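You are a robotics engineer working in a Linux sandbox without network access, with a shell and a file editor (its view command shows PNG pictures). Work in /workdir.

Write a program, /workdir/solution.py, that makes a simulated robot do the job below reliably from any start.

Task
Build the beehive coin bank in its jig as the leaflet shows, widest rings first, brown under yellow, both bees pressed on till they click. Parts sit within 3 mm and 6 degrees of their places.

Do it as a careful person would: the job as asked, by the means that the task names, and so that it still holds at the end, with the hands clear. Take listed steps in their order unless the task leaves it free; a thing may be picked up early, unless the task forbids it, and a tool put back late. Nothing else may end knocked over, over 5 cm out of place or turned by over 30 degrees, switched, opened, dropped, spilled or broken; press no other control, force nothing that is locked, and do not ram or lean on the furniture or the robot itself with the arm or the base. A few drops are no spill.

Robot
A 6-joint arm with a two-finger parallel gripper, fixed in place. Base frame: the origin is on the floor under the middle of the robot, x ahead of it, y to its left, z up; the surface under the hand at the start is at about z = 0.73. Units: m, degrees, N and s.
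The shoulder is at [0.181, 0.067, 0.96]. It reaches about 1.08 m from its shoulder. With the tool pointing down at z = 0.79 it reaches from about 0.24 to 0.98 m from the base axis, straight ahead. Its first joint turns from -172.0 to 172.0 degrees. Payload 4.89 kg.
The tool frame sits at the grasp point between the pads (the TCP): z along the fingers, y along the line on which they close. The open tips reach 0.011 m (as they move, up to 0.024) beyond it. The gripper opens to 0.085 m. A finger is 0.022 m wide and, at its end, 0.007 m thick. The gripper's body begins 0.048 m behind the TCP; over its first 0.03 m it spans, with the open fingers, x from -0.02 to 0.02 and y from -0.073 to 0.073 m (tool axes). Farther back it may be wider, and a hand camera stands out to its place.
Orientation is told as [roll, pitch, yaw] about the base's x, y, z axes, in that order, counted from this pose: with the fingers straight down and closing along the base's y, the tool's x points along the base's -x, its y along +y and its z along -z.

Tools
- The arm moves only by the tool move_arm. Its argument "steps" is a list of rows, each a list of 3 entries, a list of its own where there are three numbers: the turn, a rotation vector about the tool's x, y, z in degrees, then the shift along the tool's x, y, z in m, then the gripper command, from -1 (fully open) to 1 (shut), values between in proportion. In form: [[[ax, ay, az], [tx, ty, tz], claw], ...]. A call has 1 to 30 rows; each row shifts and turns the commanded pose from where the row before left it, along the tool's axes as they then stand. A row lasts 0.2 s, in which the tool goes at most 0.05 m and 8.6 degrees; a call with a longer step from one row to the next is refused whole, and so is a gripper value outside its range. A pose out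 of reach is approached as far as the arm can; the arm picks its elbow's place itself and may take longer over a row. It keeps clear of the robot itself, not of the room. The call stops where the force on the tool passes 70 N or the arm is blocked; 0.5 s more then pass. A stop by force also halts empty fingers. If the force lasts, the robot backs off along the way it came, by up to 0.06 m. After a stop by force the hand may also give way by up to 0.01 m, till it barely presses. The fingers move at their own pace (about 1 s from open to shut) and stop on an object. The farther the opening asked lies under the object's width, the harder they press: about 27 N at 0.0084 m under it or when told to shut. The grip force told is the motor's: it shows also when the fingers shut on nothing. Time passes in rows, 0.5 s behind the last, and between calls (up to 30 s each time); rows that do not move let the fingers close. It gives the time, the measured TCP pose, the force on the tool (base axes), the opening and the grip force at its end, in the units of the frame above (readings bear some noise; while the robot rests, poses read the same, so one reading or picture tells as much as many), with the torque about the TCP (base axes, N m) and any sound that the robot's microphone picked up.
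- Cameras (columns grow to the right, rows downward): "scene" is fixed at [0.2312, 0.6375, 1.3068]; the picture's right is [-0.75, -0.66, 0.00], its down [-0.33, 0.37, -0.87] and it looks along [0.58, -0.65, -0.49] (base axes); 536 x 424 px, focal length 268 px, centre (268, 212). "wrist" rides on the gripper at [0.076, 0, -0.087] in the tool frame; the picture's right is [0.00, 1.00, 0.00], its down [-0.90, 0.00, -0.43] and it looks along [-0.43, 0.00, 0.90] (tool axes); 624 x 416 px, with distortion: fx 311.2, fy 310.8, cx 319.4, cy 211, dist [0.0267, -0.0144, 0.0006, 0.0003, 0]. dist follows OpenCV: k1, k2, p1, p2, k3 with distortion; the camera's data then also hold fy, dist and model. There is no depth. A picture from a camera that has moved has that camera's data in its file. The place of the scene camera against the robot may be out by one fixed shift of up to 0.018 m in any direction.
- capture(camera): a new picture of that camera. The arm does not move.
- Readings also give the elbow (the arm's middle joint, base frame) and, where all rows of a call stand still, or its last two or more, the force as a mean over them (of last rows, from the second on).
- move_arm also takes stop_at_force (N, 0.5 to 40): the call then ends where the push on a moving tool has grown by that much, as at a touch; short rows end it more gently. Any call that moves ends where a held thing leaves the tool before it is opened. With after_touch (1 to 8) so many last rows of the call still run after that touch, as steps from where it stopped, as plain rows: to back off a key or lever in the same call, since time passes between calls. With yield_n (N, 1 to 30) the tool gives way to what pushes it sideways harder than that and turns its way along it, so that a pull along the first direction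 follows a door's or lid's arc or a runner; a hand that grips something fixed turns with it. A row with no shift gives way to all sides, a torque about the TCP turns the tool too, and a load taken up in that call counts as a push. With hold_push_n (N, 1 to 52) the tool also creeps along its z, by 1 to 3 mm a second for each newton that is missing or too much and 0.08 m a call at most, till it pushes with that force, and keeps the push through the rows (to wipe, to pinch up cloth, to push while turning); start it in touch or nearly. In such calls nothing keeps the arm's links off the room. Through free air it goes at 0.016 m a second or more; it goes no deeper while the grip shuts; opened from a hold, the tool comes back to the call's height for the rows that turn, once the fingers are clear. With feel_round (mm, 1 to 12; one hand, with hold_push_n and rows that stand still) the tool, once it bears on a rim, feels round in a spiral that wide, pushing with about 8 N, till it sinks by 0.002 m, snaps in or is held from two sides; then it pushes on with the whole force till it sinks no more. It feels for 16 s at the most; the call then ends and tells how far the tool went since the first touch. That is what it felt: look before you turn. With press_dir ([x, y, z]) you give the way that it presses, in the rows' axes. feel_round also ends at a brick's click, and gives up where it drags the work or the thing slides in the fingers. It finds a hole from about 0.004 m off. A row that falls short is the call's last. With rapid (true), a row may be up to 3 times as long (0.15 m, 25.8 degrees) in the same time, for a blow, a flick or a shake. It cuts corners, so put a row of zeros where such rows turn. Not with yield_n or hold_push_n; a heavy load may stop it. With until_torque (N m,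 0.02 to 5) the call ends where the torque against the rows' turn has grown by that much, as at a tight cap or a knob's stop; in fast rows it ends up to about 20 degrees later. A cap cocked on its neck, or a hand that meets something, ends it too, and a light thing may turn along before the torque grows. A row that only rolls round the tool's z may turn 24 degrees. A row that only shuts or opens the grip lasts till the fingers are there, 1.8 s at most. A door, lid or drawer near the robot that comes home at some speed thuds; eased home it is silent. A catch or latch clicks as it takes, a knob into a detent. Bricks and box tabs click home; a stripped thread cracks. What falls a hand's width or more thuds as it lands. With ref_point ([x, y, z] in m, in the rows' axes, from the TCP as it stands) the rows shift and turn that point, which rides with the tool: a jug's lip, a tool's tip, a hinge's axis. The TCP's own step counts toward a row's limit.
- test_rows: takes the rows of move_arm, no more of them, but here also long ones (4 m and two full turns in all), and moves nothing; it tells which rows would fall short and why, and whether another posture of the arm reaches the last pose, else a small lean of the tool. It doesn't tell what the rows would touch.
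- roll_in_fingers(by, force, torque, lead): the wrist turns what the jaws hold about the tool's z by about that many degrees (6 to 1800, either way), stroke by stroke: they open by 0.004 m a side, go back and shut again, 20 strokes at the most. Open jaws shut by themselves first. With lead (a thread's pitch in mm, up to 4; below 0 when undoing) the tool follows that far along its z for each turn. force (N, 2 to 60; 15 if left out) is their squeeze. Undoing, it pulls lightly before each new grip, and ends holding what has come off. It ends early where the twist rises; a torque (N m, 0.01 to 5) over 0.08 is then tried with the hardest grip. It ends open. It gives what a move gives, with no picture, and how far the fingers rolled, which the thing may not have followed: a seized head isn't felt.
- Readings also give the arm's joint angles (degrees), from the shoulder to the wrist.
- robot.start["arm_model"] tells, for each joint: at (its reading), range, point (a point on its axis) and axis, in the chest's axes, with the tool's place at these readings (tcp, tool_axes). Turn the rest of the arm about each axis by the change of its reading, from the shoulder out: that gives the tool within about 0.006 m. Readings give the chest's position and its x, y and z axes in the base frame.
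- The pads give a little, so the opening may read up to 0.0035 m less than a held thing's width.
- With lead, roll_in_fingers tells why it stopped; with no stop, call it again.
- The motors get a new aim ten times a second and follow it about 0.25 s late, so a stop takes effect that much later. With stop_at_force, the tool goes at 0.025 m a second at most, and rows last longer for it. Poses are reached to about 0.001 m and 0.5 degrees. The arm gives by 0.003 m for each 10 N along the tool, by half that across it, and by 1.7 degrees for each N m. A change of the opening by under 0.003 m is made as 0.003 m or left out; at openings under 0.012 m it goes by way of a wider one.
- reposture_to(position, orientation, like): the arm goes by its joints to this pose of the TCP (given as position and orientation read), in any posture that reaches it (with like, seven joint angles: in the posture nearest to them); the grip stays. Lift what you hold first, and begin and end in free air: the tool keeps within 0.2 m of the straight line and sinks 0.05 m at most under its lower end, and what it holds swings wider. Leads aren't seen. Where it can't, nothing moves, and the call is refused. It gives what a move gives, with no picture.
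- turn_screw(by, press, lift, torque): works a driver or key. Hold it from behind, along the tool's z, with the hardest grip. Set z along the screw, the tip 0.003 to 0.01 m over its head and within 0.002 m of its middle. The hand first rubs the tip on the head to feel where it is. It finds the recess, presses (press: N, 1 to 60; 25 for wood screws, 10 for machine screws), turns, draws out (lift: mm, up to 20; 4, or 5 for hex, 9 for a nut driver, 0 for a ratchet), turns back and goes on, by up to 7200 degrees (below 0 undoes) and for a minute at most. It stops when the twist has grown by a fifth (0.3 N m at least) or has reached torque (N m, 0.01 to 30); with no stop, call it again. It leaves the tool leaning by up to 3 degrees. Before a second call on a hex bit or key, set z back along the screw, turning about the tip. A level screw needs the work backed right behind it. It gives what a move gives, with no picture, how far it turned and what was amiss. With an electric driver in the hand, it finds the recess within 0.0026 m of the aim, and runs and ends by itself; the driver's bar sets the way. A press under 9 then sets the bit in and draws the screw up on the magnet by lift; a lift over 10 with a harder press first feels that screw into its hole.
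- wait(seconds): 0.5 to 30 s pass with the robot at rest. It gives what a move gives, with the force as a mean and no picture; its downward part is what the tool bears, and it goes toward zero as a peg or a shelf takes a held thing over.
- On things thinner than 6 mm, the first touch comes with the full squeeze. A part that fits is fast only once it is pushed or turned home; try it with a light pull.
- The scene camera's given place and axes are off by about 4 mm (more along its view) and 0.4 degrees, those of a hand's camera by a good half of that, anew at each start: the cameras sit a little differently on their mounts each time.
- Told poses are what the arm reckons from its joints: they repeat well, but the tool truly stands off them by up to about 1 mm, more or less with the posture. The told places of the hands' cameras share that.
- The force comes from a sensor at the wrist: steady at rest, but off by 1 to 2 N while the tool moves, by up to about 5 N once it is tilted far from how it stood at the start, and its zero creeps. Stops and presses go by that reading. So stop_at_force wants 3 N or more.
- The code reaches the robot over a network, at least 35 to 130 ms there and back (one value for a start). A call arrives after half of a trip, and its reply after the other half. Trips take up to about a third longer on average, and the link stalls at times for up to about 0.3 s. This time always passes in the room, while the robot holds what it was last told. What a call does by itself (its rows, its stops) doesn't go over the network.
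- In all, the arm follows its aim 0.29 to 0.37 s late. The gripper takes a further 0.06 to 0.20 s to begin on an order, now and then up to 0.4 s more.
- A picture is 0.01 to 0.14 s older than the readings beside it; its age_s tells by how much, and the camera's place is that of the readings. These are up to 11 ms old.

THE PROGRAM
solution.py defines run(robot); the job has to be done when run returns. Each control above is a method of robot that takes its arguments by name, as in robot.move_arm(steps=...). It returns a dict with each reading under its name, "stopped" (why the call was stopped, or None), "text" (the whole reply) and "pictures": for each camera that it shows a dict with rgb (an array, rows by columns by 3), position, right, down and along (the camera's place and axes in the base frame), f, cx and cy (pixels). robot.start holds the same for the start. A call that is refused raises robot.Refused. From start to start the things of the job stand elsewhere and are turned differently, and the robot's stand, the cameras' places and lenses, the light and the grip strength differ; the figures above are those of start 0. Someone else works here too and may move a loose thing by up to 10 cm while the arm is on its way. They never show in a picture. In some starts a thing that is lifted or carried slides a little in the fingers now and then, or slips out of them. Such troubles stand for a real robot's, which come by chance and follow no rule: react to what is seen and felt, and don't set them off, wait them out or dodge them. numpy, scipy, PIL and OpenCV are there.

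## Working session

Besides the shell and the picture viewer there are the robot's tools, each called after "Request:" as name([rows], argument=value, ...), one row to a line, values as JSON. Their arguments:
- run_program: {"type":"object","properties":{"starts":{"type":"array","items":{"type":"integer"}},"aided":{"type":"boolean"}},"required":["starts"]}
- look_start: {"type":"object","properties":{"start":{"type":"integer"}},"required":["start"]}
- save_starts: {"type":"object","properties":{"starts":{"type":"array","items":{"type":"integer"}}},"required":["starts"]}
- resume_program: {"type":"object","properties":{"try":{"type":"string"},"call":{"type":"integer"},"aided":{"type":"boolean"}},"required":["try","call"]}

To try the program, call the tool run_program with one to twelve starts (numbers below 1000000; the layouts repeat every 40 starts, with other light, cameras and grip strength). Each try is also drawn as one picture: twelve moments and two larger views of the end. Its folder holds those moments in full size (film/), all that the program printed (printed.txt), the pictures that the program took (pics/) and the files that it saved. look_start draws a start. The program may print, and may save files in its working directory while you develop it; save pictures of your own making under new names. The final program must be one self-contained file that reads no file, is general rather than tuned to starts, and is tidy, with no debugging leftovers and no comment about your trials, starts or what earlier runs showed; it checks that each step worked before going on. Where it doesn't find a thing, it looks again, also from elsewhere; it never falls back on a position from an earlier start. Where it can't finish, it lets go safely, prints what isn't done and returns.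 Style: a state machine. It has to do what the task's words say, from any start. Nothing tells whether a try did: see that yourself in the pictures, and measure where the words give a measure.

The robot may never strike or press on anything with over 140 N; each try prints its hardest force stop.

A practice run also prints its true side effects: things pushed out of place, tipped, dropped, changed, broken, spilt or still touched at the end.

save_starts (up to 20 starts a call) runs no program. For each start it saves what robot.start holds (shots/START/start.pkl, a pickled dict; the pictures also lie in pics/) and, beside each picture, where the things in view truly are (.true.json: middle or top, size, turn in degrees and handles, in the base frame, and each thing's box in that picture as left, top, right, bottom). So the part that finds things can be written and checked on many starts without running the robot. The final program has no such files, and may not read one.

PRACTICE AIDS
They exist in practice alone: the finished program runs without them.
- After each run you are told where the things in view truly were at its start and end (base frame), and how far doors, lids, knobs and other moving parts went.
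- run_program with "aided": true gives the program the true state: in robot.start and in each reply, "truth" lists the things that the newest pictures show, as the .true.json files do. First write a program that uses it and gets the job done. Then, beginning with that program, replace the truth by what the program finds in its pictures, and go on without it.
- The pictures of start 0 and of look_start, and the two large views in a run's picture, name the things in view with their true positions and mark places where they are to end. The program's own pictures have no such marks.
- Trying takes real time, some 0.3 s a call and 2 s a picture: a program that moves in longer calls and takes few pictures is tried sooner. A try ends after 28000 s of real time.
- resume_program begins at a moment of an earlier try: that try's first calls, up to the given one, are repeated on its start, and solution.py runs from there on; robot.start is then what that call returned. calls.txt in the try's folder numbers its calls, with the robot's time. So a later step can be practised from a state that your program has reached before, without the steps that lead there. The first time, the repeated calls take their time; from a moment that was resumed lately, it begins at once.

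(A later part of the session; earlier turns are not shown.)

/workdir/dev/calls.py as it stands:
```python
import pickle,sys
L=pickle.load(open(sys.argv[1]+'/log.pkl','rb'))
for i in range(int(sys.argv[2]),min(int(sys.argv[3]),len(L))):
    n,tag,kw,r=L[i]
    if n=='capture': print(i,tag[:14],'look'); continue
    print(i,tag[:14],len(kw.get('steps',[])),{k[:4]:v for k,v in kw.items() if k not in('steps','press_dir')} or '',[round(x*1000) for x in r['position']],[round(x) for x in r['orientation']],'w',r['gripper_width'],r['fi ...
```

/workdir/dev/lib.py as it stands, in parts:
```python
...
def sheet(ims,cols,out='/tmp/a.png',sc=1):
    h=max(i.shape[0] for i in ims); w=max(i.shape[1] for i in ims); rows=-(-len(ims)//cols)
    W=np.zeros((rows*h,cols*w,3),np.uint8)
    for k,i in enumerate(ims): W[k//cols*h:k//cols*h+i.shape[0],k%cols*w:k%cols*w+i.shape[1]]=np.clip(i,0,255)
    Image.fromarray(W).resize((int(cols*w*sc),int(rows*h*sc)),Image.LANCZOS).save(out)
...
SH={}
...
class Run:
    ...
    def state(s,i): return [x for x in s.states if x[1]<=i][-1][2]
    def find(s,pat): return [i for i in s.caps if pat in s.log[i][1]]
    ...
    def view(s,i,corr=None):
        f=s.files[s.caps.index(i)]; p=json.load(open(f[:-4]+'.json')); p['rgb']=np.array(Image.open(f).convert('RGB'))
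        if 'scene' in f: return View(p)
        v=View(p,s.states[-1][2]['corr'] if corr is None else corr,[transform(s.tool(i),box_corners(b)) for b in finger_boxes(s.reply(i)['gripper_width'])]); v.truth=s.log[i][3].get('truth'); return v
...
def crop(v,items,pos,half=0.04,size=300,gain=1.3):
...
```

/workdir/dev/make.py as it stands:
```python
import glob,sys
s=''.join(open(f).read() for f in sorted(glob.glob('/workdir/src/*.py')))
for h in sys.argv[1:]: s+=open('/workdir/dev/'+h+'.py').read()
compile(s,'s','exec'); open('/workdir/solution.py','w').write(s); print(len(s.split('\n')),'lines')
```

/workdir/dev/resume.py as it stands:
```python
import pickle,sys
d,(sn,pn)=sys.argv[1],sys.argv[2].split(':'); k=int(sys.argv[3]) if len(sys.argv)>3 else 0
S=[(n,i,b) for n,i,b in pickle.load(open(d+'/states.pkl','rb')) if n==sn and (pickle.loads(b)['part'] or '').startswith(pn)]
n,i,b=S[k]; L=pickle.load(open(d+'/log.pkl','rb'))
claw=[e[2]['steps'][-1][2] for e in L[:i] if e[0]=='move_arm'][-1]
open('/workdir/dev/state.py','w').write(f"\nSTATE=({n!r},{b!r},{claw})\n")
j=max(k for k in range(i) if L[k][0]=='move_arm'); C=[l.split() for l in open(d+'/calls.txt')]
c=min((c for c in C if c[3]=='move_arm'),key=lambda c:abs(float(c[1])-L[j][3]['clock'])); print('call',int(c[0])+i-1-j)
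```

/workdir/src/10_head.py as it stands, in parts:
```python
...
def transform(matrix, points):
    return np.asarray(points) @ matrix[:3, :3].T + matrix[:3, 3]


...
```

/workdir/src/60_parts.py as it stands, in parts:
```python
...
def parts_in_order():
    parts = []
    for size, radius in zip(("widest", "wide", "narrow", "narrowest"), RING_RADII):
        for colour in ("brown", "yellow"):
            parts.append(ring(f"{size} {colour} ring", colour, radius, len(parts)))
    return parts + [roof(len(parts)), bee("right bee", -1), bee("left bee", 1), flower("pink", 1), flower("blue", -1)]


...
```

Request:
resume_program(try="021_start36", call=116, aided=true)

```text
start 36: the program ran to its end; ended at 289 s after 37 calls; force stops 0; side effects: none; picture: runs/023_start36/film.png
truly, at the start (base frame, m): widest brown ring middle [0.885, -0.233, 0.756], turned -90.0 degrees; widest yellow ring middle [0.885, 0.333, 0.756], turned -90.0 degrees; wide brown ring middle [0.948, 0.222, 0.756], turned -90.0 degrees; wide yellow ring middle [0.948, -0.122, 0.756], turned -90.0 degrees; narrow brown ring middle [0.8, -0.122, 0.756], turned -90.0 degrees; narrow yellow ring middle [0.8, 0.222, 0.756], turned -90.0 degrees; narrowest brown ring middle [0.74, 0.333, 0.756], turned -90.0 degrees; narrowest yellow ring middle [0.74, -0.233, 0.756], turned -90.0 degrees; slotted hive roof middle [0.722, 0.05, 0.756], turned -90.0 degrees; pink card flower middle [0.955, 0.005, 0.776], turned -90.0 degrees; blue card flower middle [0.955, 0.095, 0.776], turned -90.0 degrees; bee cap middle [0.722, 0.132, 0.763], turned -90.0 degrees; bee cap middle [0.722, -0.032, 0.763], turned -90.0 degrees; hive plinth middle [0.84, 0.05, 0.82], turned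 -90.0 degrees; beehive board middle [0.84, 0.05, 0.747], turned -90.0 degrees
truly, at the end (base frame, m): widest brown ring middle [0.84, 0.051, 0.774], turned -91.0 degrees; widest yellow ring middle [0.84, 0.05, 0.786], turned -90.0 degrees; wide brown ring middle [0.841, 0.05, 0.798], turned -90.0 degrees; wide yellow ring middle [0.841, 0.051, 0.81], turned -90.0 degrees; narrow brown ring middle [0.8, -0.122, 0.756], turned -90.0 degrees; narrow yellow ring middle [0.797, 0.221, 0.756], turned -88.0 degrees; narrowest brown ring middle [0.74, 0.333, 0.756], turned -90.0 degrees; narrowest yellow ring middle [0.74, -0.233, 0.756], turned -90.0 degrees; slotted hive roof middle [0.722, 0.05, 0.756], turned -90.0 degrees; pink card flower middle [0.955, 0.005, 0.776], turned -90.0 degrees; blue card flower middle [0.955, 0.095, 0.776], turned -90.0 degrees; bee cap middle [0.722, 0.132, 0.763], turned -90.0 degrees; bee cap middle [0.722, -0.032, 0.763], turned -90.0 degrees; hive plinth middle [0.84, 0.05, 0.82], turned -90.0 degrees; beehive board middle [0.84, 0.05, 0.747], turned -90.0 degrees; beehive leaflet middle [1.105, 0.05, 0.863], turned -90.0 degrees
wide yellow ring sea fin gra car lay fin gra car ali ins ver nex
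last:  None ['narrow brown ring']
```

```bash
cd /workdir
python3 dev/resume.py runs/017_start22 'find:right bee'; cat > dev/x2.py <<'E'

DROPS={'right bee':2,'left bee':2,'pink flower':1,'blue flower':1}; SEED=1
E
python3 dev/make.py hook state drop x2
```

```text
call 160
1467 lines
```

Request:
resume_program(try="017_start22", call=160, aided=true)

```text
start 22: the program ran to its end; ended at 1452 s after 326 calls; force stops 0; side effects: none; picture: runs/024_start22/film.png
truly, at the start (base frame, m): widest brown ring middle [0.785, -0.233, 0.756], turned -90.0 degrees; widest yellow ring middle [0.785, 0.333, 0.756], turned -90.0 degrees; wide brown ring middle [0.848, 0.222, 0.756], turned -90.0 degrees; wide yellow ring middle [0.848, -0.122, 0.756], turned -90.0 degrees; narrow brown ring middle [0.7, -0.122, 0.756], turned -90.0 degrees; narrow yellow ring middle [0.7, 0.222, 0.756], turned -90.0 degrees; narrowest brown ring middle [0.64, 0.333, 0.756], turned -90.0 degrees; narrowest yellow ring middle [0.64, -0.233, 0.756], turned -90.0 degrees; slotted hive roof middle [0.622, 0.05, 0.756], turned -90.0 degrees; pink card flower middle [0.855, 0.005, 0.776], turned -90.0 degrees; blue card flower middle [0.855, 0.095, 0.776], turned -90.0 degrees; bee cap middle [0.622, 0.132, 0.763], turned -90.0 degrees; bee cap middle [0.622, -0.032, 0.763], turned -90.0 degrees
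truly, at the end (base frame, m): widest brown ring middle [0.74, 0.051, 0.774], turned -90.0 degrees; widest yellow ring middle [0.74, 0.05, 0.786], turned -90.0 degrees; wide brown ring middle [0.74, 0.051, 0.798], turned -90.0 degrees; wide yellow ring middle [0.74, 0.051, 0.81], turned -90.0 degrees; narrow brown ring middle [0.74, 0.05, 0.822], turned -90.0 degrees; narrow yellow ring middle [0.74, 0.05, 0.834], turned -90.0 degrees; narrowest brown ring middle [0.74, 0.051, 0.846], turned -90.0 degrees; narrowest yellow ring middle [0.74, 0.05, 0.858], turned -90.0 degrees; slotted hive roof middle [0.74, 0.051, 0.87], turned -89.0 degrees; pink card flower middle [0.915, 0.165, 0.742], turned 177.0 degrees; blue card flower middle [0.855, 0.095, 0.776], turned -90.0 degrees; bee cap middle [0.74, 0.073, 0.891], turned -90.0 degrees; bee cap middle [0.74, 0.029, 0.891], turned -102.0 degrees; hive plinth middle [0.74, 0.051, 0.82], turned -90.0 degrees; beehive board middle [0.74, 0.05, 0.747], turned -90.0 degrees
right bee fin gra car rec sea fin gra car rec ver sea fin gra car lay fin gra fin gra fin gra car lay fin gra fin gra car ali ins ver nex
left bee fin gra car rec sea fin fin fin gra car rec sea fin gra car ali ins ver nex
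last: fin gra car rec sea fin sea fin sea fin sea fin sea fin sea fin sea fin sea fin sea fin sea fin sea fin sea fin sea fin sea fin sea fin sea fin sea fin sea fin sea fin sea fin sea fin fin the pink flower could not be fitted ['pink flower']
```

```bash
cd /workdir && cat > dev/tr.sh <<'E'
#!/bin/bash
# short trace: tr.sh DIR [from] [count]
tail -n +${2:-1} $1/trace.txt | head -${3:-70} | sed 's/cpu *[0-9.]* //; s/  */ /g; s/ ring//; s/ flower//; s/\[ /[/g' | cut -c1-125
E
chmod +x dev/tr.sh; dev/tr.sh runs/024_start22
```

```text
 3 286.7 find:right bee w33.9 f0.0 err [0.9 0.7 -0.4] yaw 0.6 tilt 0.0/0 
 7 293.0 grasp:right bee w18.2 f41.3 held [0.1 0. 27.1] 
 8 296.4 carry:right bee w9.3 f0.0 held [0.1 0. 27.1] 
 12 301.3 recover:right bee w28.5 f0.0 
 19 315.3 search:right bee w85.1 f0.0 err [-0. -0.6 -0.4] yaw -0.1 tilt 0.0/0 
 22 324.0 find:right bee w33.6 f0.1 err [0.5 0.6 -0.4] yaw 0.4 tilt 0.0/0 
 26 330.1 grasp:right bee w18.2 f36.1 held [-0.7 0. 26.8] 
 27 334.1 carry:right bee w9.6 f0.0 held [-0.7 0. 26.8] 
 31 339.0 recover:right bee w28.5 f0.1 
 33 340.1 verify:right bee w28.5 f0.1 
 40 354.4 search:right bee w85.1 f0.1 err [0.5 0.3 -0.4] yaw -1.2 tilt 90.0/90 
 43 391.6 find:right bee w34.6 f0.1 err [1.8 1.4 -0.4] yaw -5.3 tilt 90.0/90 
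 47 402.8 grasp:right bee w18.2 f36.6 held [9.5 0. 16.9] 
 49 410.5 carry:right bee w18.2 f36.9 held [9.5 0. 16.9] 
 54 417.2 lay_down:right bee w27.5 f0.1 
 57 425.1 find:right bee w34.6 f0.1 err [2. 2.3 -0.9] yaw 5.1 tilt 90.1/90 
 61 436.7 grasp:right bee w34.6 f0.2 
 64 438.9 find:right bee w34.6 f0.0 err [1.5 3. -0.9] yaw 9.0 tilt 90.1/90 
 68 451.0 grasp:right bee w34.6 f0.0 
 72 460.6 find:right bee w34.6 f0.0 err [1.4 0.3 -0.9] yaw -1.2 tilt 90.1/90 
 76 466.5 grasp:right bee w18.2 f37.2 held [7.2 0. 31.8] 
 77 471.9 carry:right bee w18.2 f36.8 held [7.2 0. 31.8] 
 82 478.5 lay_down:right bee w27.5 f0.1 
 85 486.6 find:right bee w33.6 f0.0 err [0.1 0.2 -0.2] yaw -0.8 tilt 0.1/0 
 85 486.6 grasp:right bee w33.6 f0.0 
 88 491.9 find:right bee w33.6 f0.1 err [0.8 -0.1 -0.2] yaw 0.3 tilt 0.1/0 
 92 497.7 grasp:right bee w19.5 f40.1 held [-0.1 0. 27.1] 
 93 502.1 carry:right bee w19.5 f39.7 held [-0.1 0. 27.1] 
 94 502.1 align:right bee w19.5 f39.7 held [-0.1 -0. 27.4] err [0.6 -1. -1. ] yaw 1.2 tilt 0.2/0 
 99 509.6 insert:right bee w27.5 f0.1 ['snap']
 100 509.6 verify:right bee w27.5 f0.1 
 100 509.6 next_part:right bee w27.5 f0.1 
 103 517.4 find:left bee w33.6 f0.2 err [0.4 1.6 -0.4] yaw 0.9 tilt 0.0/0 
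 107 523.3 grasp:left bee w18.2 f35.6 held [-0.2 0. 26.6] 
 108 527.1 carry:left bee w9.6 f0.0 held [-0.2 0. 26.6] 
 112 532.0 recover:left bee w28.5 f0.1 
 119 546.0 search:left bee w85.1 f0.1 err [-0.5 -0.3 -0.4] yaw -1.4 tilt 0.0/0 
 122 583.3 find:left bee w34.6 f0.1 err [-4.6 1. -4.4] yaw 17.6 tilt 90.0/0 
 125 593.4 find:left bee w34.6 f0.1 err [3.1 0.2 -0.4] yaw -6.6 tilt 0.0/0 
 128 598.8 find:left bee w34.6 f0.0 err [1.2 1. -0.4] yaw -0.4 tilt 0.0/0 
 132 604.8 grasp:left bee w18.2 f36.9 held [0.5 0. 26.7] 
 133 608.6 carry:left bee w9.6 f0.0 held [0.5 0. 26.7] 
 137 613.3 recover:left bee w28.5 f0.1 
 144 627.3 search:left bee w85.1 f0.0 err [0.3 1. -0.4] yaw -1.5 tilt 0.0/0 
 147 661.0 find:left bee w33.6 f0.1 err [0.6 -0.8 -0.4] yaw -0.2 tilt 0.0/0 
 151 667.3 grasp:left bee w18.2 f34.8 held [-0.3 0. 27.2] 
 152 670.3 carry:left bee w18.2 f35.6 held [-0.3 0. 27.2] 
 153 670.3 align:left bee w18.2 f35.6 held [-0.3 -0. 28.3] err [0.2 -0.4 -1.8] yaw 0.1 tilt 0.3/0 
 158 678.1 insert:left bee w27.5 f0.1 ['snap']
 160 679.2 verify:left bee w27.5 f0.0 
 160 679.2 next_part:left bee w27.5 f0.0 
 163 687.5 find:pink w42.9 f0.0 err [0.6 0.5 -0.4] yaw 0.2 tilt 0.0/0 
 167 693.4 grasp:pink w26.2 f1.6 held [-0.1 0. 58.9] 
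 169 699.4 carry:pink w25.9 f0.0 held [-0.1 0. 58.9] 
 173 703.1 recover:pink w37.1 f0.0 
 180 717.1 search:pink w85.1 f0.1 err [1.3 1.4 -2.4] yaw 6.7 tilt 75.0/75 
 180 717.1 find:pink w85.1 f0.1 err [1.3 1.4 -2.4] yaw 6.7 tilt 75.0/75 
 187 753.9 search:pink w85.1 f0.0 err [1.5 1.2 -2.4] yaw 5.9 tilt 75.0/75 
 187 753.9 find:pink w85.1 f0.0 err [1.5 1.2 -2.4] yaw 5.9 tilt 75.0/75 
 194 787.6 search:pink w85.1 f0.1 err [0.9 1.3 -2.4] yaw 5.2 tilt 75.0/75 
 194 787.6 find:pink w85.1 f0.1 err [0.9 1.3 -2.4] yaw 5.2 tilt 75.0/75 
 201 826.1 search:pink w85.1 f0.0 err [1. 1.1 -2.4] yaw 6.1 tilt 75.0/75 
 201 826.1 find:pink w85.1 f0.0 err [1. 1.1 -2.4] yaw 6.1 tilt 75.0/75 
 208 862.5 search:pink w85.1 f0.0 err [1.3 1.4 -2.4] yaw 5.6 tilt 75.0/75 
 208 862.5 find:pink w85.1 f0.0 err [1.3 1.4 -2.4] yaw 5.6 tilt 75.0/75 
 215 894.9 search:pink w85.1 f0.0 err [1.2 1.1 -2.4] yaw 5.9 tilt 75.0/75 
 215 894.9 find:pink w85.1 f0.0 err [1.2 1.1 -2.4] yaw 5.9 tilt 75.0/75 
 222 930.6 search:pink w85.1 f0.0 err [0.9 1.2 -2.4] yaw 5.9 tilt 75.0/75 
 222 930.6 find:pink w85.1 f0.0 err [0.9 1.2 -2.4] yaw 5.9 tilt 75.0/75 
 229 965.2 search:pink w85.1 f0.2 err [0.9 1.2 -2.4] yaw 5.5 tilt 75.0/75 
```

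```bash
cd /workdir && cat > /tmp/v.py <<'E'
exec(open('/workdir/dev/lib.py').read())
R=Run('runs/024_start22'); ims=[]
for i in (42,45,56,59,63,66,121,124):
    i=min(R.caps,key=lambda c:abs(c-i)); v=R.view(i); st=R.state(i+1); k=[p.name for p in parts_in_order()].index(st['part']); P=st['parts'][k][0]
    ims.append(crop(v,[(SH['bee cap'],P)],transform(P,SH['bee cap'].middle),0.025,300))
i=R.find('search:pink')[0]; v=R.view(i); ims.append(crop(v,[],(0.915,0.165,0.742),0.09,300)); 
v=R.view(R.find('search:pink')[1]); ims.append(crop(v,[],(0.915,0.165,0.742),0.09,300))
ims.append(cv2.resize(R.view(R.find('search:pink')[1]).image,(300,200))); ims.append(cv2.resize(R.view(R.find('search:pink')[2]).image,(300,200)))
sheet(ims,4)
E
python3 /tmp/v.py
```

```text
(no output)
```

View /tmp/a.png

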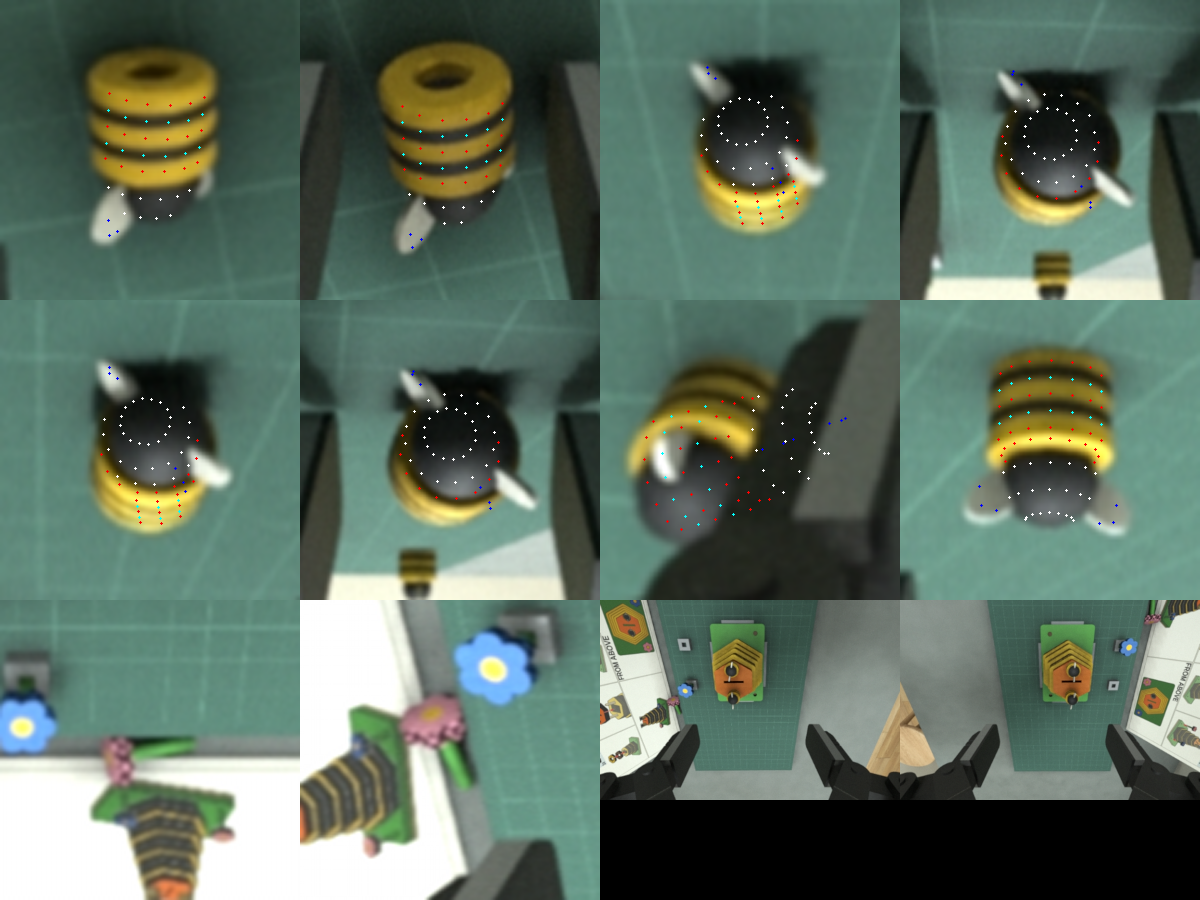

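```bash
cd /workdir && ls && wc -l src/*.py && cat src/10_head.py src/20_view.py src/30_shapes.py
```

```text
dev
pics
runs
shots
solution.py
solution_v2_clean.py
src
src_v1
src_v2
start0
  168 src/10_head.py
  100 src/20_view.py
  140 src/30_shapes.py
  136 src/40_fit.py
  127 src/50_arm.py
  141 src/60_parts.py
  179 src/70_bench.py
  404 src/80_build.py
 1395 total
"""Builds the beehive coin bank on its plinth, in the order of the leaflet.

The wrist camera is first calibrated on the plinth. A state machine then takes each part through
find, grasp, carry, fit and verify, and goes back to find whenever a check fails.
Poses are 4 x 4 matrices in the base frame; lengths are in metres and angles in degrees.
"""
from copy import copy
from dataclasses import dataclass, field

import cv2
import numpy as np
from scipy.ndimage import gaussian_filter1d, uniform_filter1d
from scipy.optimize import least_squares
from scipy.spatial import cKDTree
from scipy.spatial.transform import Rotation

# The kit. A part's frame has its z along the dowels and its y from one dowel to the other.
TABLE_Z = 0.73
WORK_AREA_MIDDLE, WORK_AREA_HALF = (0.7, 0.0), (0.4, 0.6)
BOARD_HALF, BOARD_HEIGHT = (0.16, 0.35), 0.020
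PLINTH_HALF, PLINTH_HEIGHT = (0.055, 0.085), 0.018
JIG_WALL, JIG_HEIGHT = 0.007, 0.010
DOWEL_Y, DOWEL_RADIUS, DOWEL_TOP = 0.022, 0.004, 0.139
HOLE_RADIUS = 0.00435
CARD = 0.012
RING_RADII, RING_WALL, WINDOW_HALF_WIDTH = (0.0583, 0.0523, 0.0463, 0.0403), 0.0133, 0.01335
ROOF_RADIUS, SLOT_HALF = 0.0343, (0.0158, 0.0018)
BEE_RADIUS, BEE_HEIGHT, BEE_SOCKET = 0.009, 0.026, 0.011
FLOWER_RADIUS, FLOWER_LENGTH = 0.0155, 0.052
FLOWER_HOLE, FLOWER_HOLE_DEPTH = (-0.036, 0.068), 0.012
STAND_HALF, STAND_HEIGHT = 0.012, 0.012
LEAFLET_FOOT, LEAFLET_LEAN, LEAFLET_HALF_WIDTH, LEAFLET_HEIGHT = 0.168, 25, 0.24, 0.27

FINGER_HALF_WIDTH = 0.011
LOOK_BACK = 0.06        # the hand looks at a part from this far behind its grasp
YAW_LIMIT, LEAN_LIMIT = 128, 62
MOST_TRIES, MOST_SETBACKS = 20, 4

UP = np.array([0.0, 0.0, 1.0])
FLAT = (1, 1, 0, 0, 0, 1)       # the freedoms of a thing on a level floor
TOOL_DOWN = np.diag([-1.0, 1.0, -1.0, 1.0])


# ---------------------------------------------------------------- poses

def pose(shift=(0, 0, 0), turn=(0, 0, 0)):
    """A pose from a shift and a rotation vector."""
    matrix = np.eye(4)
    matrix[:3, :3] = Rotation.from_rotvec(turn, degrees=True).as_matrix()
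    matrix[:3, 3] = shift
    return matrix


def spin(angle):
    return pose(turn=(0, 0, angle))


def placed(matrix, position):
    result = matrix.copy()
    result[:3, 3] = position
    return result


def shifted(matrix, shift):
    return placed(matrix, matrix[:3, 3] + shift)


def raised(matrix, rise):
    return shifted(matrix, rise * UP)


def backed(tool, length):
    return tool @ pose(-length * UP)


def at_height(matrix, z):
    return raised(matrix, z - matrix[2, 3])


def inverse(matrix):
    return np.linalg.inv(matrix)


def transform(matrix, points):
    return np.asarray(points) @ matrix[:3, :3].T + matrix[:3, 3]


def nudged(matrix, step):
    """The pose shifted by step[:3] and turned about its own origin by step[3:], in base axes."""
    return placed(pose(turn=step[3:]) @ matrix, matrix[:3, 3] + step[:3])


def turn_between(a, b):
    return Rotation.from_matrix(a[:3, :3].T @ b[:3, :3]).as_rotvec(degrees=True)


def angle_between(a, b):
    return float(np.linalg.norm(turn_between(a, b)))


def distance(a, b):
    return float(np.linalg.norm(a[:3, 3] - b[:3, 3]))


def tilt(matrix):
    return float(np.degrees(np.arccos(np.clip(matrix[2, 2], -1, 1))))


def heading(matrix):
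    return float(np.degrees(np.arctan2(-matrix[0, 1], matrix[1, 1])))


def wrap(angle, period=360):
    return (angle + period / 2) % period - period / 2


def unit(vectors):
    return vectors / (np.linalg.norm(vectors, axis=-1, keepdims=True) + 1e-12)


def tool_pose(position, yaw):
    """The tool pointing straight down."""
    return pose(position, (0, 0, yaw)) @ TOOL_DOWN


def yaw_and_lean(tool):
    """The tool's yaw about the vertical, and the rotation vector by which it leans from straight down."""
    x, y, z, w = Rotation.from_matrix((tool @ TOOL_DOWN)[:3, :3]).as_quat()
    yaw = wrap(2 * np.degrees(np.arctan2(z, w)))
    return yaw, turn_between(spin(yaw), tool @ TOOL_DOWN)


def lean_of(tool):
    return tilt(tool @ TOOL_DOWN)


def levelled(matrix):
    return pose(matrix[:3, 3], (0, 0, heading(matrix)))


# ---------------------------------------------------------------- the shape of the hand

def tip_reach(opening):
    """How far the finger tips stand beyond the TCP."""
    return float(np.sqrt(0.05715 ** 2 - (opening / 2 - 0.0049) ** 2)) - 0.0329


def finger_boxes(opening):
    """Boxes (low corner, high corner) in the tool frame that cover both fingers and their links."""
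    tip, gap = tip_reach(opening), opening / 2
    one = [((-FINGER_HALF_WIDTH, gap, tip - 0.039), (FINGER_HALF_WIDTH, gap + 0.008, tip)),
           ((-0.008, gap, tip - 0.039), (0.008, gap + 0.014, tip - 0.014)),
           ((-0.014, gap, tip - 0.052), (0.014, gap + 0.027, tip - 0.034)),
           ((-0.019, gap - 0.002, tip - 0.075), (0.019, min(gap + 0.043, 0.073), tip - 0.048))]
    other = [((lo[0], -hi[1], lo[2]), (hi[0], -lo[1], hi[2])) for lo, hi in one]
    return np.array(one + other)


BODY_BOXES = np.array([((-0.020, -0.073, -0.090), (0.020, 0.073, -0.048)),
                       ((-0.036, -0.040, -0.150), (0.036, 0.040, -0.072)),
                       ((0.030, -0.024, -0.125), (0.098, 0.024, -0.074)),
                       ((-0.058, -0.022, -0.135), (-0.030, 0.022, -0.085)),
                       ((-0.045, -0.045, -0.300), (0.045, 0.045, -0.150))])


def box_corners(box):
    return np.array([(x, y, z) for x in box[:, 0] for y in box[:, 1] for z in box[:, 2]])


# ---------------------------------------------------------------- pictures

# Colours in the plane of log(R/G) and log(B/G): hue range, saturation range, least brightness.
COLOURS = {"green": ((-141, -106), (0.58, 9), 30),
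           "yellow": ((-102, -68), (0.48, 9), 88),
           "amber": ((-104, -58), (0.46, 9), 40),
           "brown": ((-70, -8), (0.20, 0.80), 42),
           "orange": ((-68, -28), (0.58, 9), 55),
           "stem": ((-141, -100), (0.50, 9), 16),
           "pink": ((-18, 62), (0.12, 9), 62),
           "dusky pink": ((-24, 66), (0.10, 9), 22),
           "blue": ((98, 164), (0.32, 9), 42),
           "dusky blue": ((98, 168), (0.26, 9), 14)}


def ramp(value, middle, width):
    return np.clip((value - middle) / width + 0.5, 0, 1)


def sample(image, pixels):
    """Bilinear values of an image at an array of pixel positions."""
    flat = np.nan_to_num(pixels).reshape(-1, 2).astype(np.float32)
    padded = np.resize(flat, (-(-len(flat) // 512), 512, 2))
    values = cv2.remap(image, padded, None, cv2.INTER_LINEAR)
    return values.reshape(-1, *image.shape[2:])[:len(flat)].reshape(pixels.shape[:-1] + image.shape[2:])


def camera_pose(picture):
    axes = np.array([picture["right"], picture["down"], picture["along"]], float).T
    return pose(picture["position"], Rotation.from_matrix(axes).as_rotvec(degrees=True))


class View:
    """A picture with its camera. A wrist picture also knows what the fingers hide."""

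    def __init__(self, picture, correction=np.eye(4), fingers=()):
        self.picture, self.fingers = picture, fingers
        self.image = np.asarray(picture["rgb"], np.float32)
        self.told = camera_pose(picture)
        self.camera = self.told @ correction
        self.focal = np.array([picture["f"], picture.get("fy", picture["f"])], float)
        self.centre = np.array([picture["cx"], picture["cy"]], float)
        self.lens = np.array(picture.get("dist", np.zeros(5)), float)
        self.maps = {}
        self.clear = np.zeros(self.image.shape[:2], np.float32)
        self.clear[3:-3, 3:-3] = 1
        self.clear = self.without(fingers).clear

    @property
    def eye(self):
        return self.camera[:3, 3]

    def without(self, bodies):
        """The same view, in which no fit looks at the hulls of these sets of points."""
        view = copy(self)
        view.clear = self.clear.copy()
        for points in bodies:
            points = points[(points - self.eye) @ self.camera[:3, 2] > 0.005]
            if len(points):
                hull = cv2.convexHull(np.round(self.project(points)).astype(np.int32))
                cv2.fillConvexPoly(view.clear, hull, 0)
                cv2.polylines(view.clear, [hull], True, 0, 3)
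        return view

    def project(self, points):
        local = (points - self.eye) @ self.camera[:3, :3]
        depth = np.maximum(local[..., 2], 1e-3)
        x, y = np.clip(local[..., 0] / depth, -1.6, 1.6), np.clip(local[..., 1] / depth, -1.3, 1.3)
        k1, k2, p1, p2, k3 = self.lens
        r2 = x * x + y * y
        gain = 1 + r2 * (k1 + r2 * (k2 + r2 * k3))
        bent = np.stack([x * gain + 2 * p1 * x * y + p2 * (r2 + 2 * x * x),
                         y * gain + p1 * (r2 + 2 * y * y) + 2 * p2 * x * y], -1)
        return bent * self.focal + self.centre

    def pixels_per_metre(self, point):
        return self.focal[0] / max(np.linalg.norm(point - self.eye), 0.02)

    def colour(self, name, blur=0):
        """How much each pixel is of the named colour, from 0 to 1."""
        if (name, blur) not in self.maps:
            self.maps[name, blur] = (cv2.GaussianBlur(self.colour(name), (0, 0), blur) if blur
                                     else self.classify(name).astype(np.float32))
        return self.maps[name, blur]

    def classify(self, name):
        smooth = cv2.GaussianBlur(self.image, (0, 0), 0.7)
        logs = np.log(smooth + 3)
        a, b = logs[..., 0] - logs[..., 1], logs[..., 2] - logs[..., 1]
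        brightness, saturation = smooth.max(2), np.hypot(a, b)
        if name == "black":
            return ramp(-brightness, -88, 40) * ramp(a, -0.18, 0.14) * ramp(-saturation, -0.6, 0.3)
        if name == "pale":
            return ramp(smooth.min(2), 70, 40) * ramp(a, -0.14, 0.12) * ramp(b, -0.45, 0.2)
        hues, saturations, least = COLOURS[name]
        hue = np.degrees(np.arctan2(b, a))
        return (ramp(hue, hues[0], 8) * ramp(-hue, -hues[1], 8) * ramp(saturation, saturations[0], 0.12)
                * ramp(-saturation, -saturations[1], 0.12) * ramp(brightness, least, 0.45 * least))



# ---------------------------------------------------------------- what the parts look like

@dataclass
class Shape:
    """A part's looks and bulk in its own frame, whose origin is the middle of its underside."""
    colour: str
    height: float
    solid: np.ndarray                              # points on its surface
    marks: list                                    # (colour, points, normals, weight) on its surface
    rim: tuple = None                              # (points, outward normals) round its top face
    balls: list = field(default_factory=list)      # (centre, radius) of what hides its own marks
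    rests: list = field(default_factory=list)      # the poses in which it rests on a floor at z = 0
    halo: list = field(default_factory=list)       # marks just off its surface, which count at its outline

    @property
    def middle(self):
        return self.height / 2 * UP


def circle(count):
    angles = np.arange(count) * 2 * np.pi / count
    return np.c_[np.cos(angles), np.sin(angles), np.zeros(count)]


def round_rim(centre, radius, outward=1, count=12):
    return np.array([*centre, 0]) + radius * circle(count), outward * circle(count)


def straight_rim(corners, trim, outward=1):
    """Points along a polygon that is listed counter-clockwise, short of its corners."""
    corners = np.c_[corners, np.zeros(len(corners))]
    points, normals = [], []
    for start, end in zip(corners, np.roll(corners, -1, axis=0)):
        length, along = np.linalg.norm(end - start), unit(end - start)
        for step in np.linspace(trim, length - trim, int(length / 0.004)) if length > 3 * trim + 0.004 else []:
            points.append(start + step * along)
            normals.append(outward * np.cross(along, UP))
    return np.array(points), np.array(normals)


def rectangle(half_x, half_y):
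    return np.array([(half_x, half_y), (-half_x, half_y), (-half_x, -half_y), (half_x, -half_y)])


def hexagon(radius):
    return radius * circle(6)[:, [1, 0]][::-1]


def joined(rims, z):
    return np.vstack([rim[0] for rim in rims]) + z * UP, np.vstack([rim[1] for rim in rims])


def upward(points):
    return np.tile(UP, (len(points), 1))


def column(centre, radius, low, high):
    heights = np.linspace(low, high, 2 + int((high - low) / 0.005))
    return np.vstack([np.array([*centre, z]) + radius * circle(12) for z in heights])


def prism(corners, height):
    outline = straight_rim(corners, 0)[0]
    return np.vstack([outline + z * UP for z in (0, height / 2, height)]
                     + [outline[::2] * scale + height * UP for scale in np.arange(0.1, 1, 0.15)])


def tipped(middle, height, angle):
    """A part tipped from upright by this angle, with its middle at this height."""
    return pose(height * UP, (0, angle, 0)) @ pose(-middle * UP)


def apothem(radius):
    return radius * np.cos(np.pi / 6)


def plate_shape(colour, radius, window):
    """Its colour shows inside its rim, and not outside, except on the walls that face the eye."""
    holes = [round_rim((0, side * DOWEL_Y), HOLE_RADIUS, -1) for side in (-1, 1)]
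    foot, outward = straight_rim(hexagon(radius), 0.005)
    rim = points, normals = joined([(foot, outward), straight_rim(rectangle(*window), 0.002, -1), *holes], CARD)
    marks = [(colour, (points - 0.0025 * normals)[::3], upward(points)[::3], 1.0),
             (colour, (points + 0.003 * normals)[1::3], unit(UP - 0.7 * normals)[1::3], -1.0),
             (colour, (foot + 0.003 * outward)[::4], outward[::4], -0.6)]
    rests = [np.eye(4)] + [tipped(CARD / 2, apothem(radius) * np.sin(np.radians(angle)) + 0.003, -angle) @ spin(roll)
                           for angle in (40, 70) for roll in (0, 60, 120)]
    return Shape(colour, CARD, prism(hexagon(radius), CARD), marks, rim, rests=rests)


def plinth_shape():
    corners = rectangle(*PLINTH_HALF)
    holes = [round_rim((FLOWER_HOLE[0], side * FLOWER_HOLE[1]), HOLE_RADIUS, -1) for side in (-1, 1)]
    points, normals = joined([straight_rim(corners, 0.009)], PLINTH_HEIGHT)
    margins = np.resize([0.004, 0.016, 0.010], len(points))[:, None] * normals
    marks = [("green", (points - margins)[::2], upward(points)[::2], 1.0),
             ("green", (points + margins)[1::2], upward(points)[1::2], -1.0)]
    rim = joined([straight_rim(corners, 0.009), *holes], PLINTH_HEIGHT)
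    return Shape("green", PLINTH_HEIGHT, prism(corners, PLINTH_HEIGHT), marks, rim, rests=[np.eye(4)])


def bee_shape():
    around, head, head_radius = circle(16), np.array([0, 0, BEE_HEIGHT - 0.008]), 0.008

    def bands(*heights):
        return np.vstack([BEE_RADIUS * around + z * UP for z in heights]), np.tile(around, (len(heights), 1))

    shoulder = (BEE_RADIUS - 0.001) * around + 0.014 * UP
    crown = unit(np.vstack([around + lift * UP for lift in (0, 0.6, 1.8)]))
    wings = np.array([(0, side * y, z) for side in (-1, 1) for y, z in ((0.009, 0.0245), (0.0115, 0.024), (0.012, 0.021))])
    marks = [("amber", *bands(0.001, 0.0068, 0.0125), 0.9), ("black", *bands(0.0039, 0.0097), 0.5),
             ("amber", shoulder, upward(shoulder), 0.4), ("black", head + head_radius * crown, crown, 0.5),
             ("amber", head + head_radius * crown, crown, -0.8), ("pale", wings, np.zeros_like(wings), 0.12)]
    balls = [(head, head_radius - 0.0005), (0.007 * UP, 0.0065)]
    rests = [np.eye(4)] + [tipped(BEE_HEIGHT / 2, BEE_RADIUS, 90) @ spin(roll) for roll in (0, 60, 120)]
    return Shape("amber", BEE_HEIGHT, column((0, 0), BEE_RADIUS, 0, BEE_HEIGHT), marks, None, balls, rests)


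def flower_shape(colour):
    petals, top, under = 0.0098 * circle(6)[:, [1, 0, 2]], FLOWER_LENGTH * UP, (FLOWER_LENGTH - CARD) * UP
    outward = np.vstack([transform(spin(angle), unit(petals)) for angle in (0, -56, 56, -28, 28)])
    outline, dusky = np.tile(petals, (5, 1)) + 0.0063 * outward, f"dusky {colour}"
    face, heart = np.vstack([petals, (outline - 0.002 * outward)[:18]]), 0.003 * circle(6) + top
    sides = np.vstack([(outline - 0.001 * outward)[:18] + level for level in (top - 0.002 * UP, under + 0.002 * UP)])
    stem = np.linspace(0.001, 0.038, 9)[:, None] * UP
    marks = [(dusky, face + top, upward(face), 0.6), ("amber", heart, upward(heart), 0.25),
             (dusky, face + under, -upward(face), 0.6), ("amber", face + under, -upward(face), -0.8),
             (dusky, sides, np.tile(outward[:18], (2, 1)), 0.8), ("stem", stem, np.zeros_like(stem), 0.4)]
    edge, slope = joined([(outline[:18] + (top if lift > 0 else under), unit(outward[:18] + lift * UP))
                          for lift in (-9, -1.5, -0.55, -0.1, 0.1, 0.55, 1.5, 9)], 0)
    around, axis = np.tile(circle(12), (3, 1)), np.repeat(stem[1::3], 12, axis=0)
    tip = unit(around[:12] - 2 * UP)
    halo = [(dusky, edge + 0.002 * slope, slope, -3.0), ("stem", 0.0025 * tip, tip, -0.3),
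            ("stem", axis + 0.0032 * around, around, 0.8), ("stem", axis + 0.0062 * around, around, -1.2)]
    balls = [(centre + (top + under) / 2, 0.0059) for centre in (*petals, 0 * UP)]
    solid = np.vstack([column((0, 0), FLOWER_RADIUS, FLOWER_LENGTH - CARD, FLOWER_LENGTH),
                       column((0, 0), DOWEL_RADIUS, 0, FLOWER_LENGTH)])
    rests = [np.eye(4), tipped(FLOWER_LENGTH / 2, 0.0100, 75), tipped(FLOWER_LENGTH / 2, FLOWER_LENGTH / 2, 180)]
    return Shape(colour, FLOWER_LENGTH, solid, marks, (outline + top, outward), balls, rests, halo)
```

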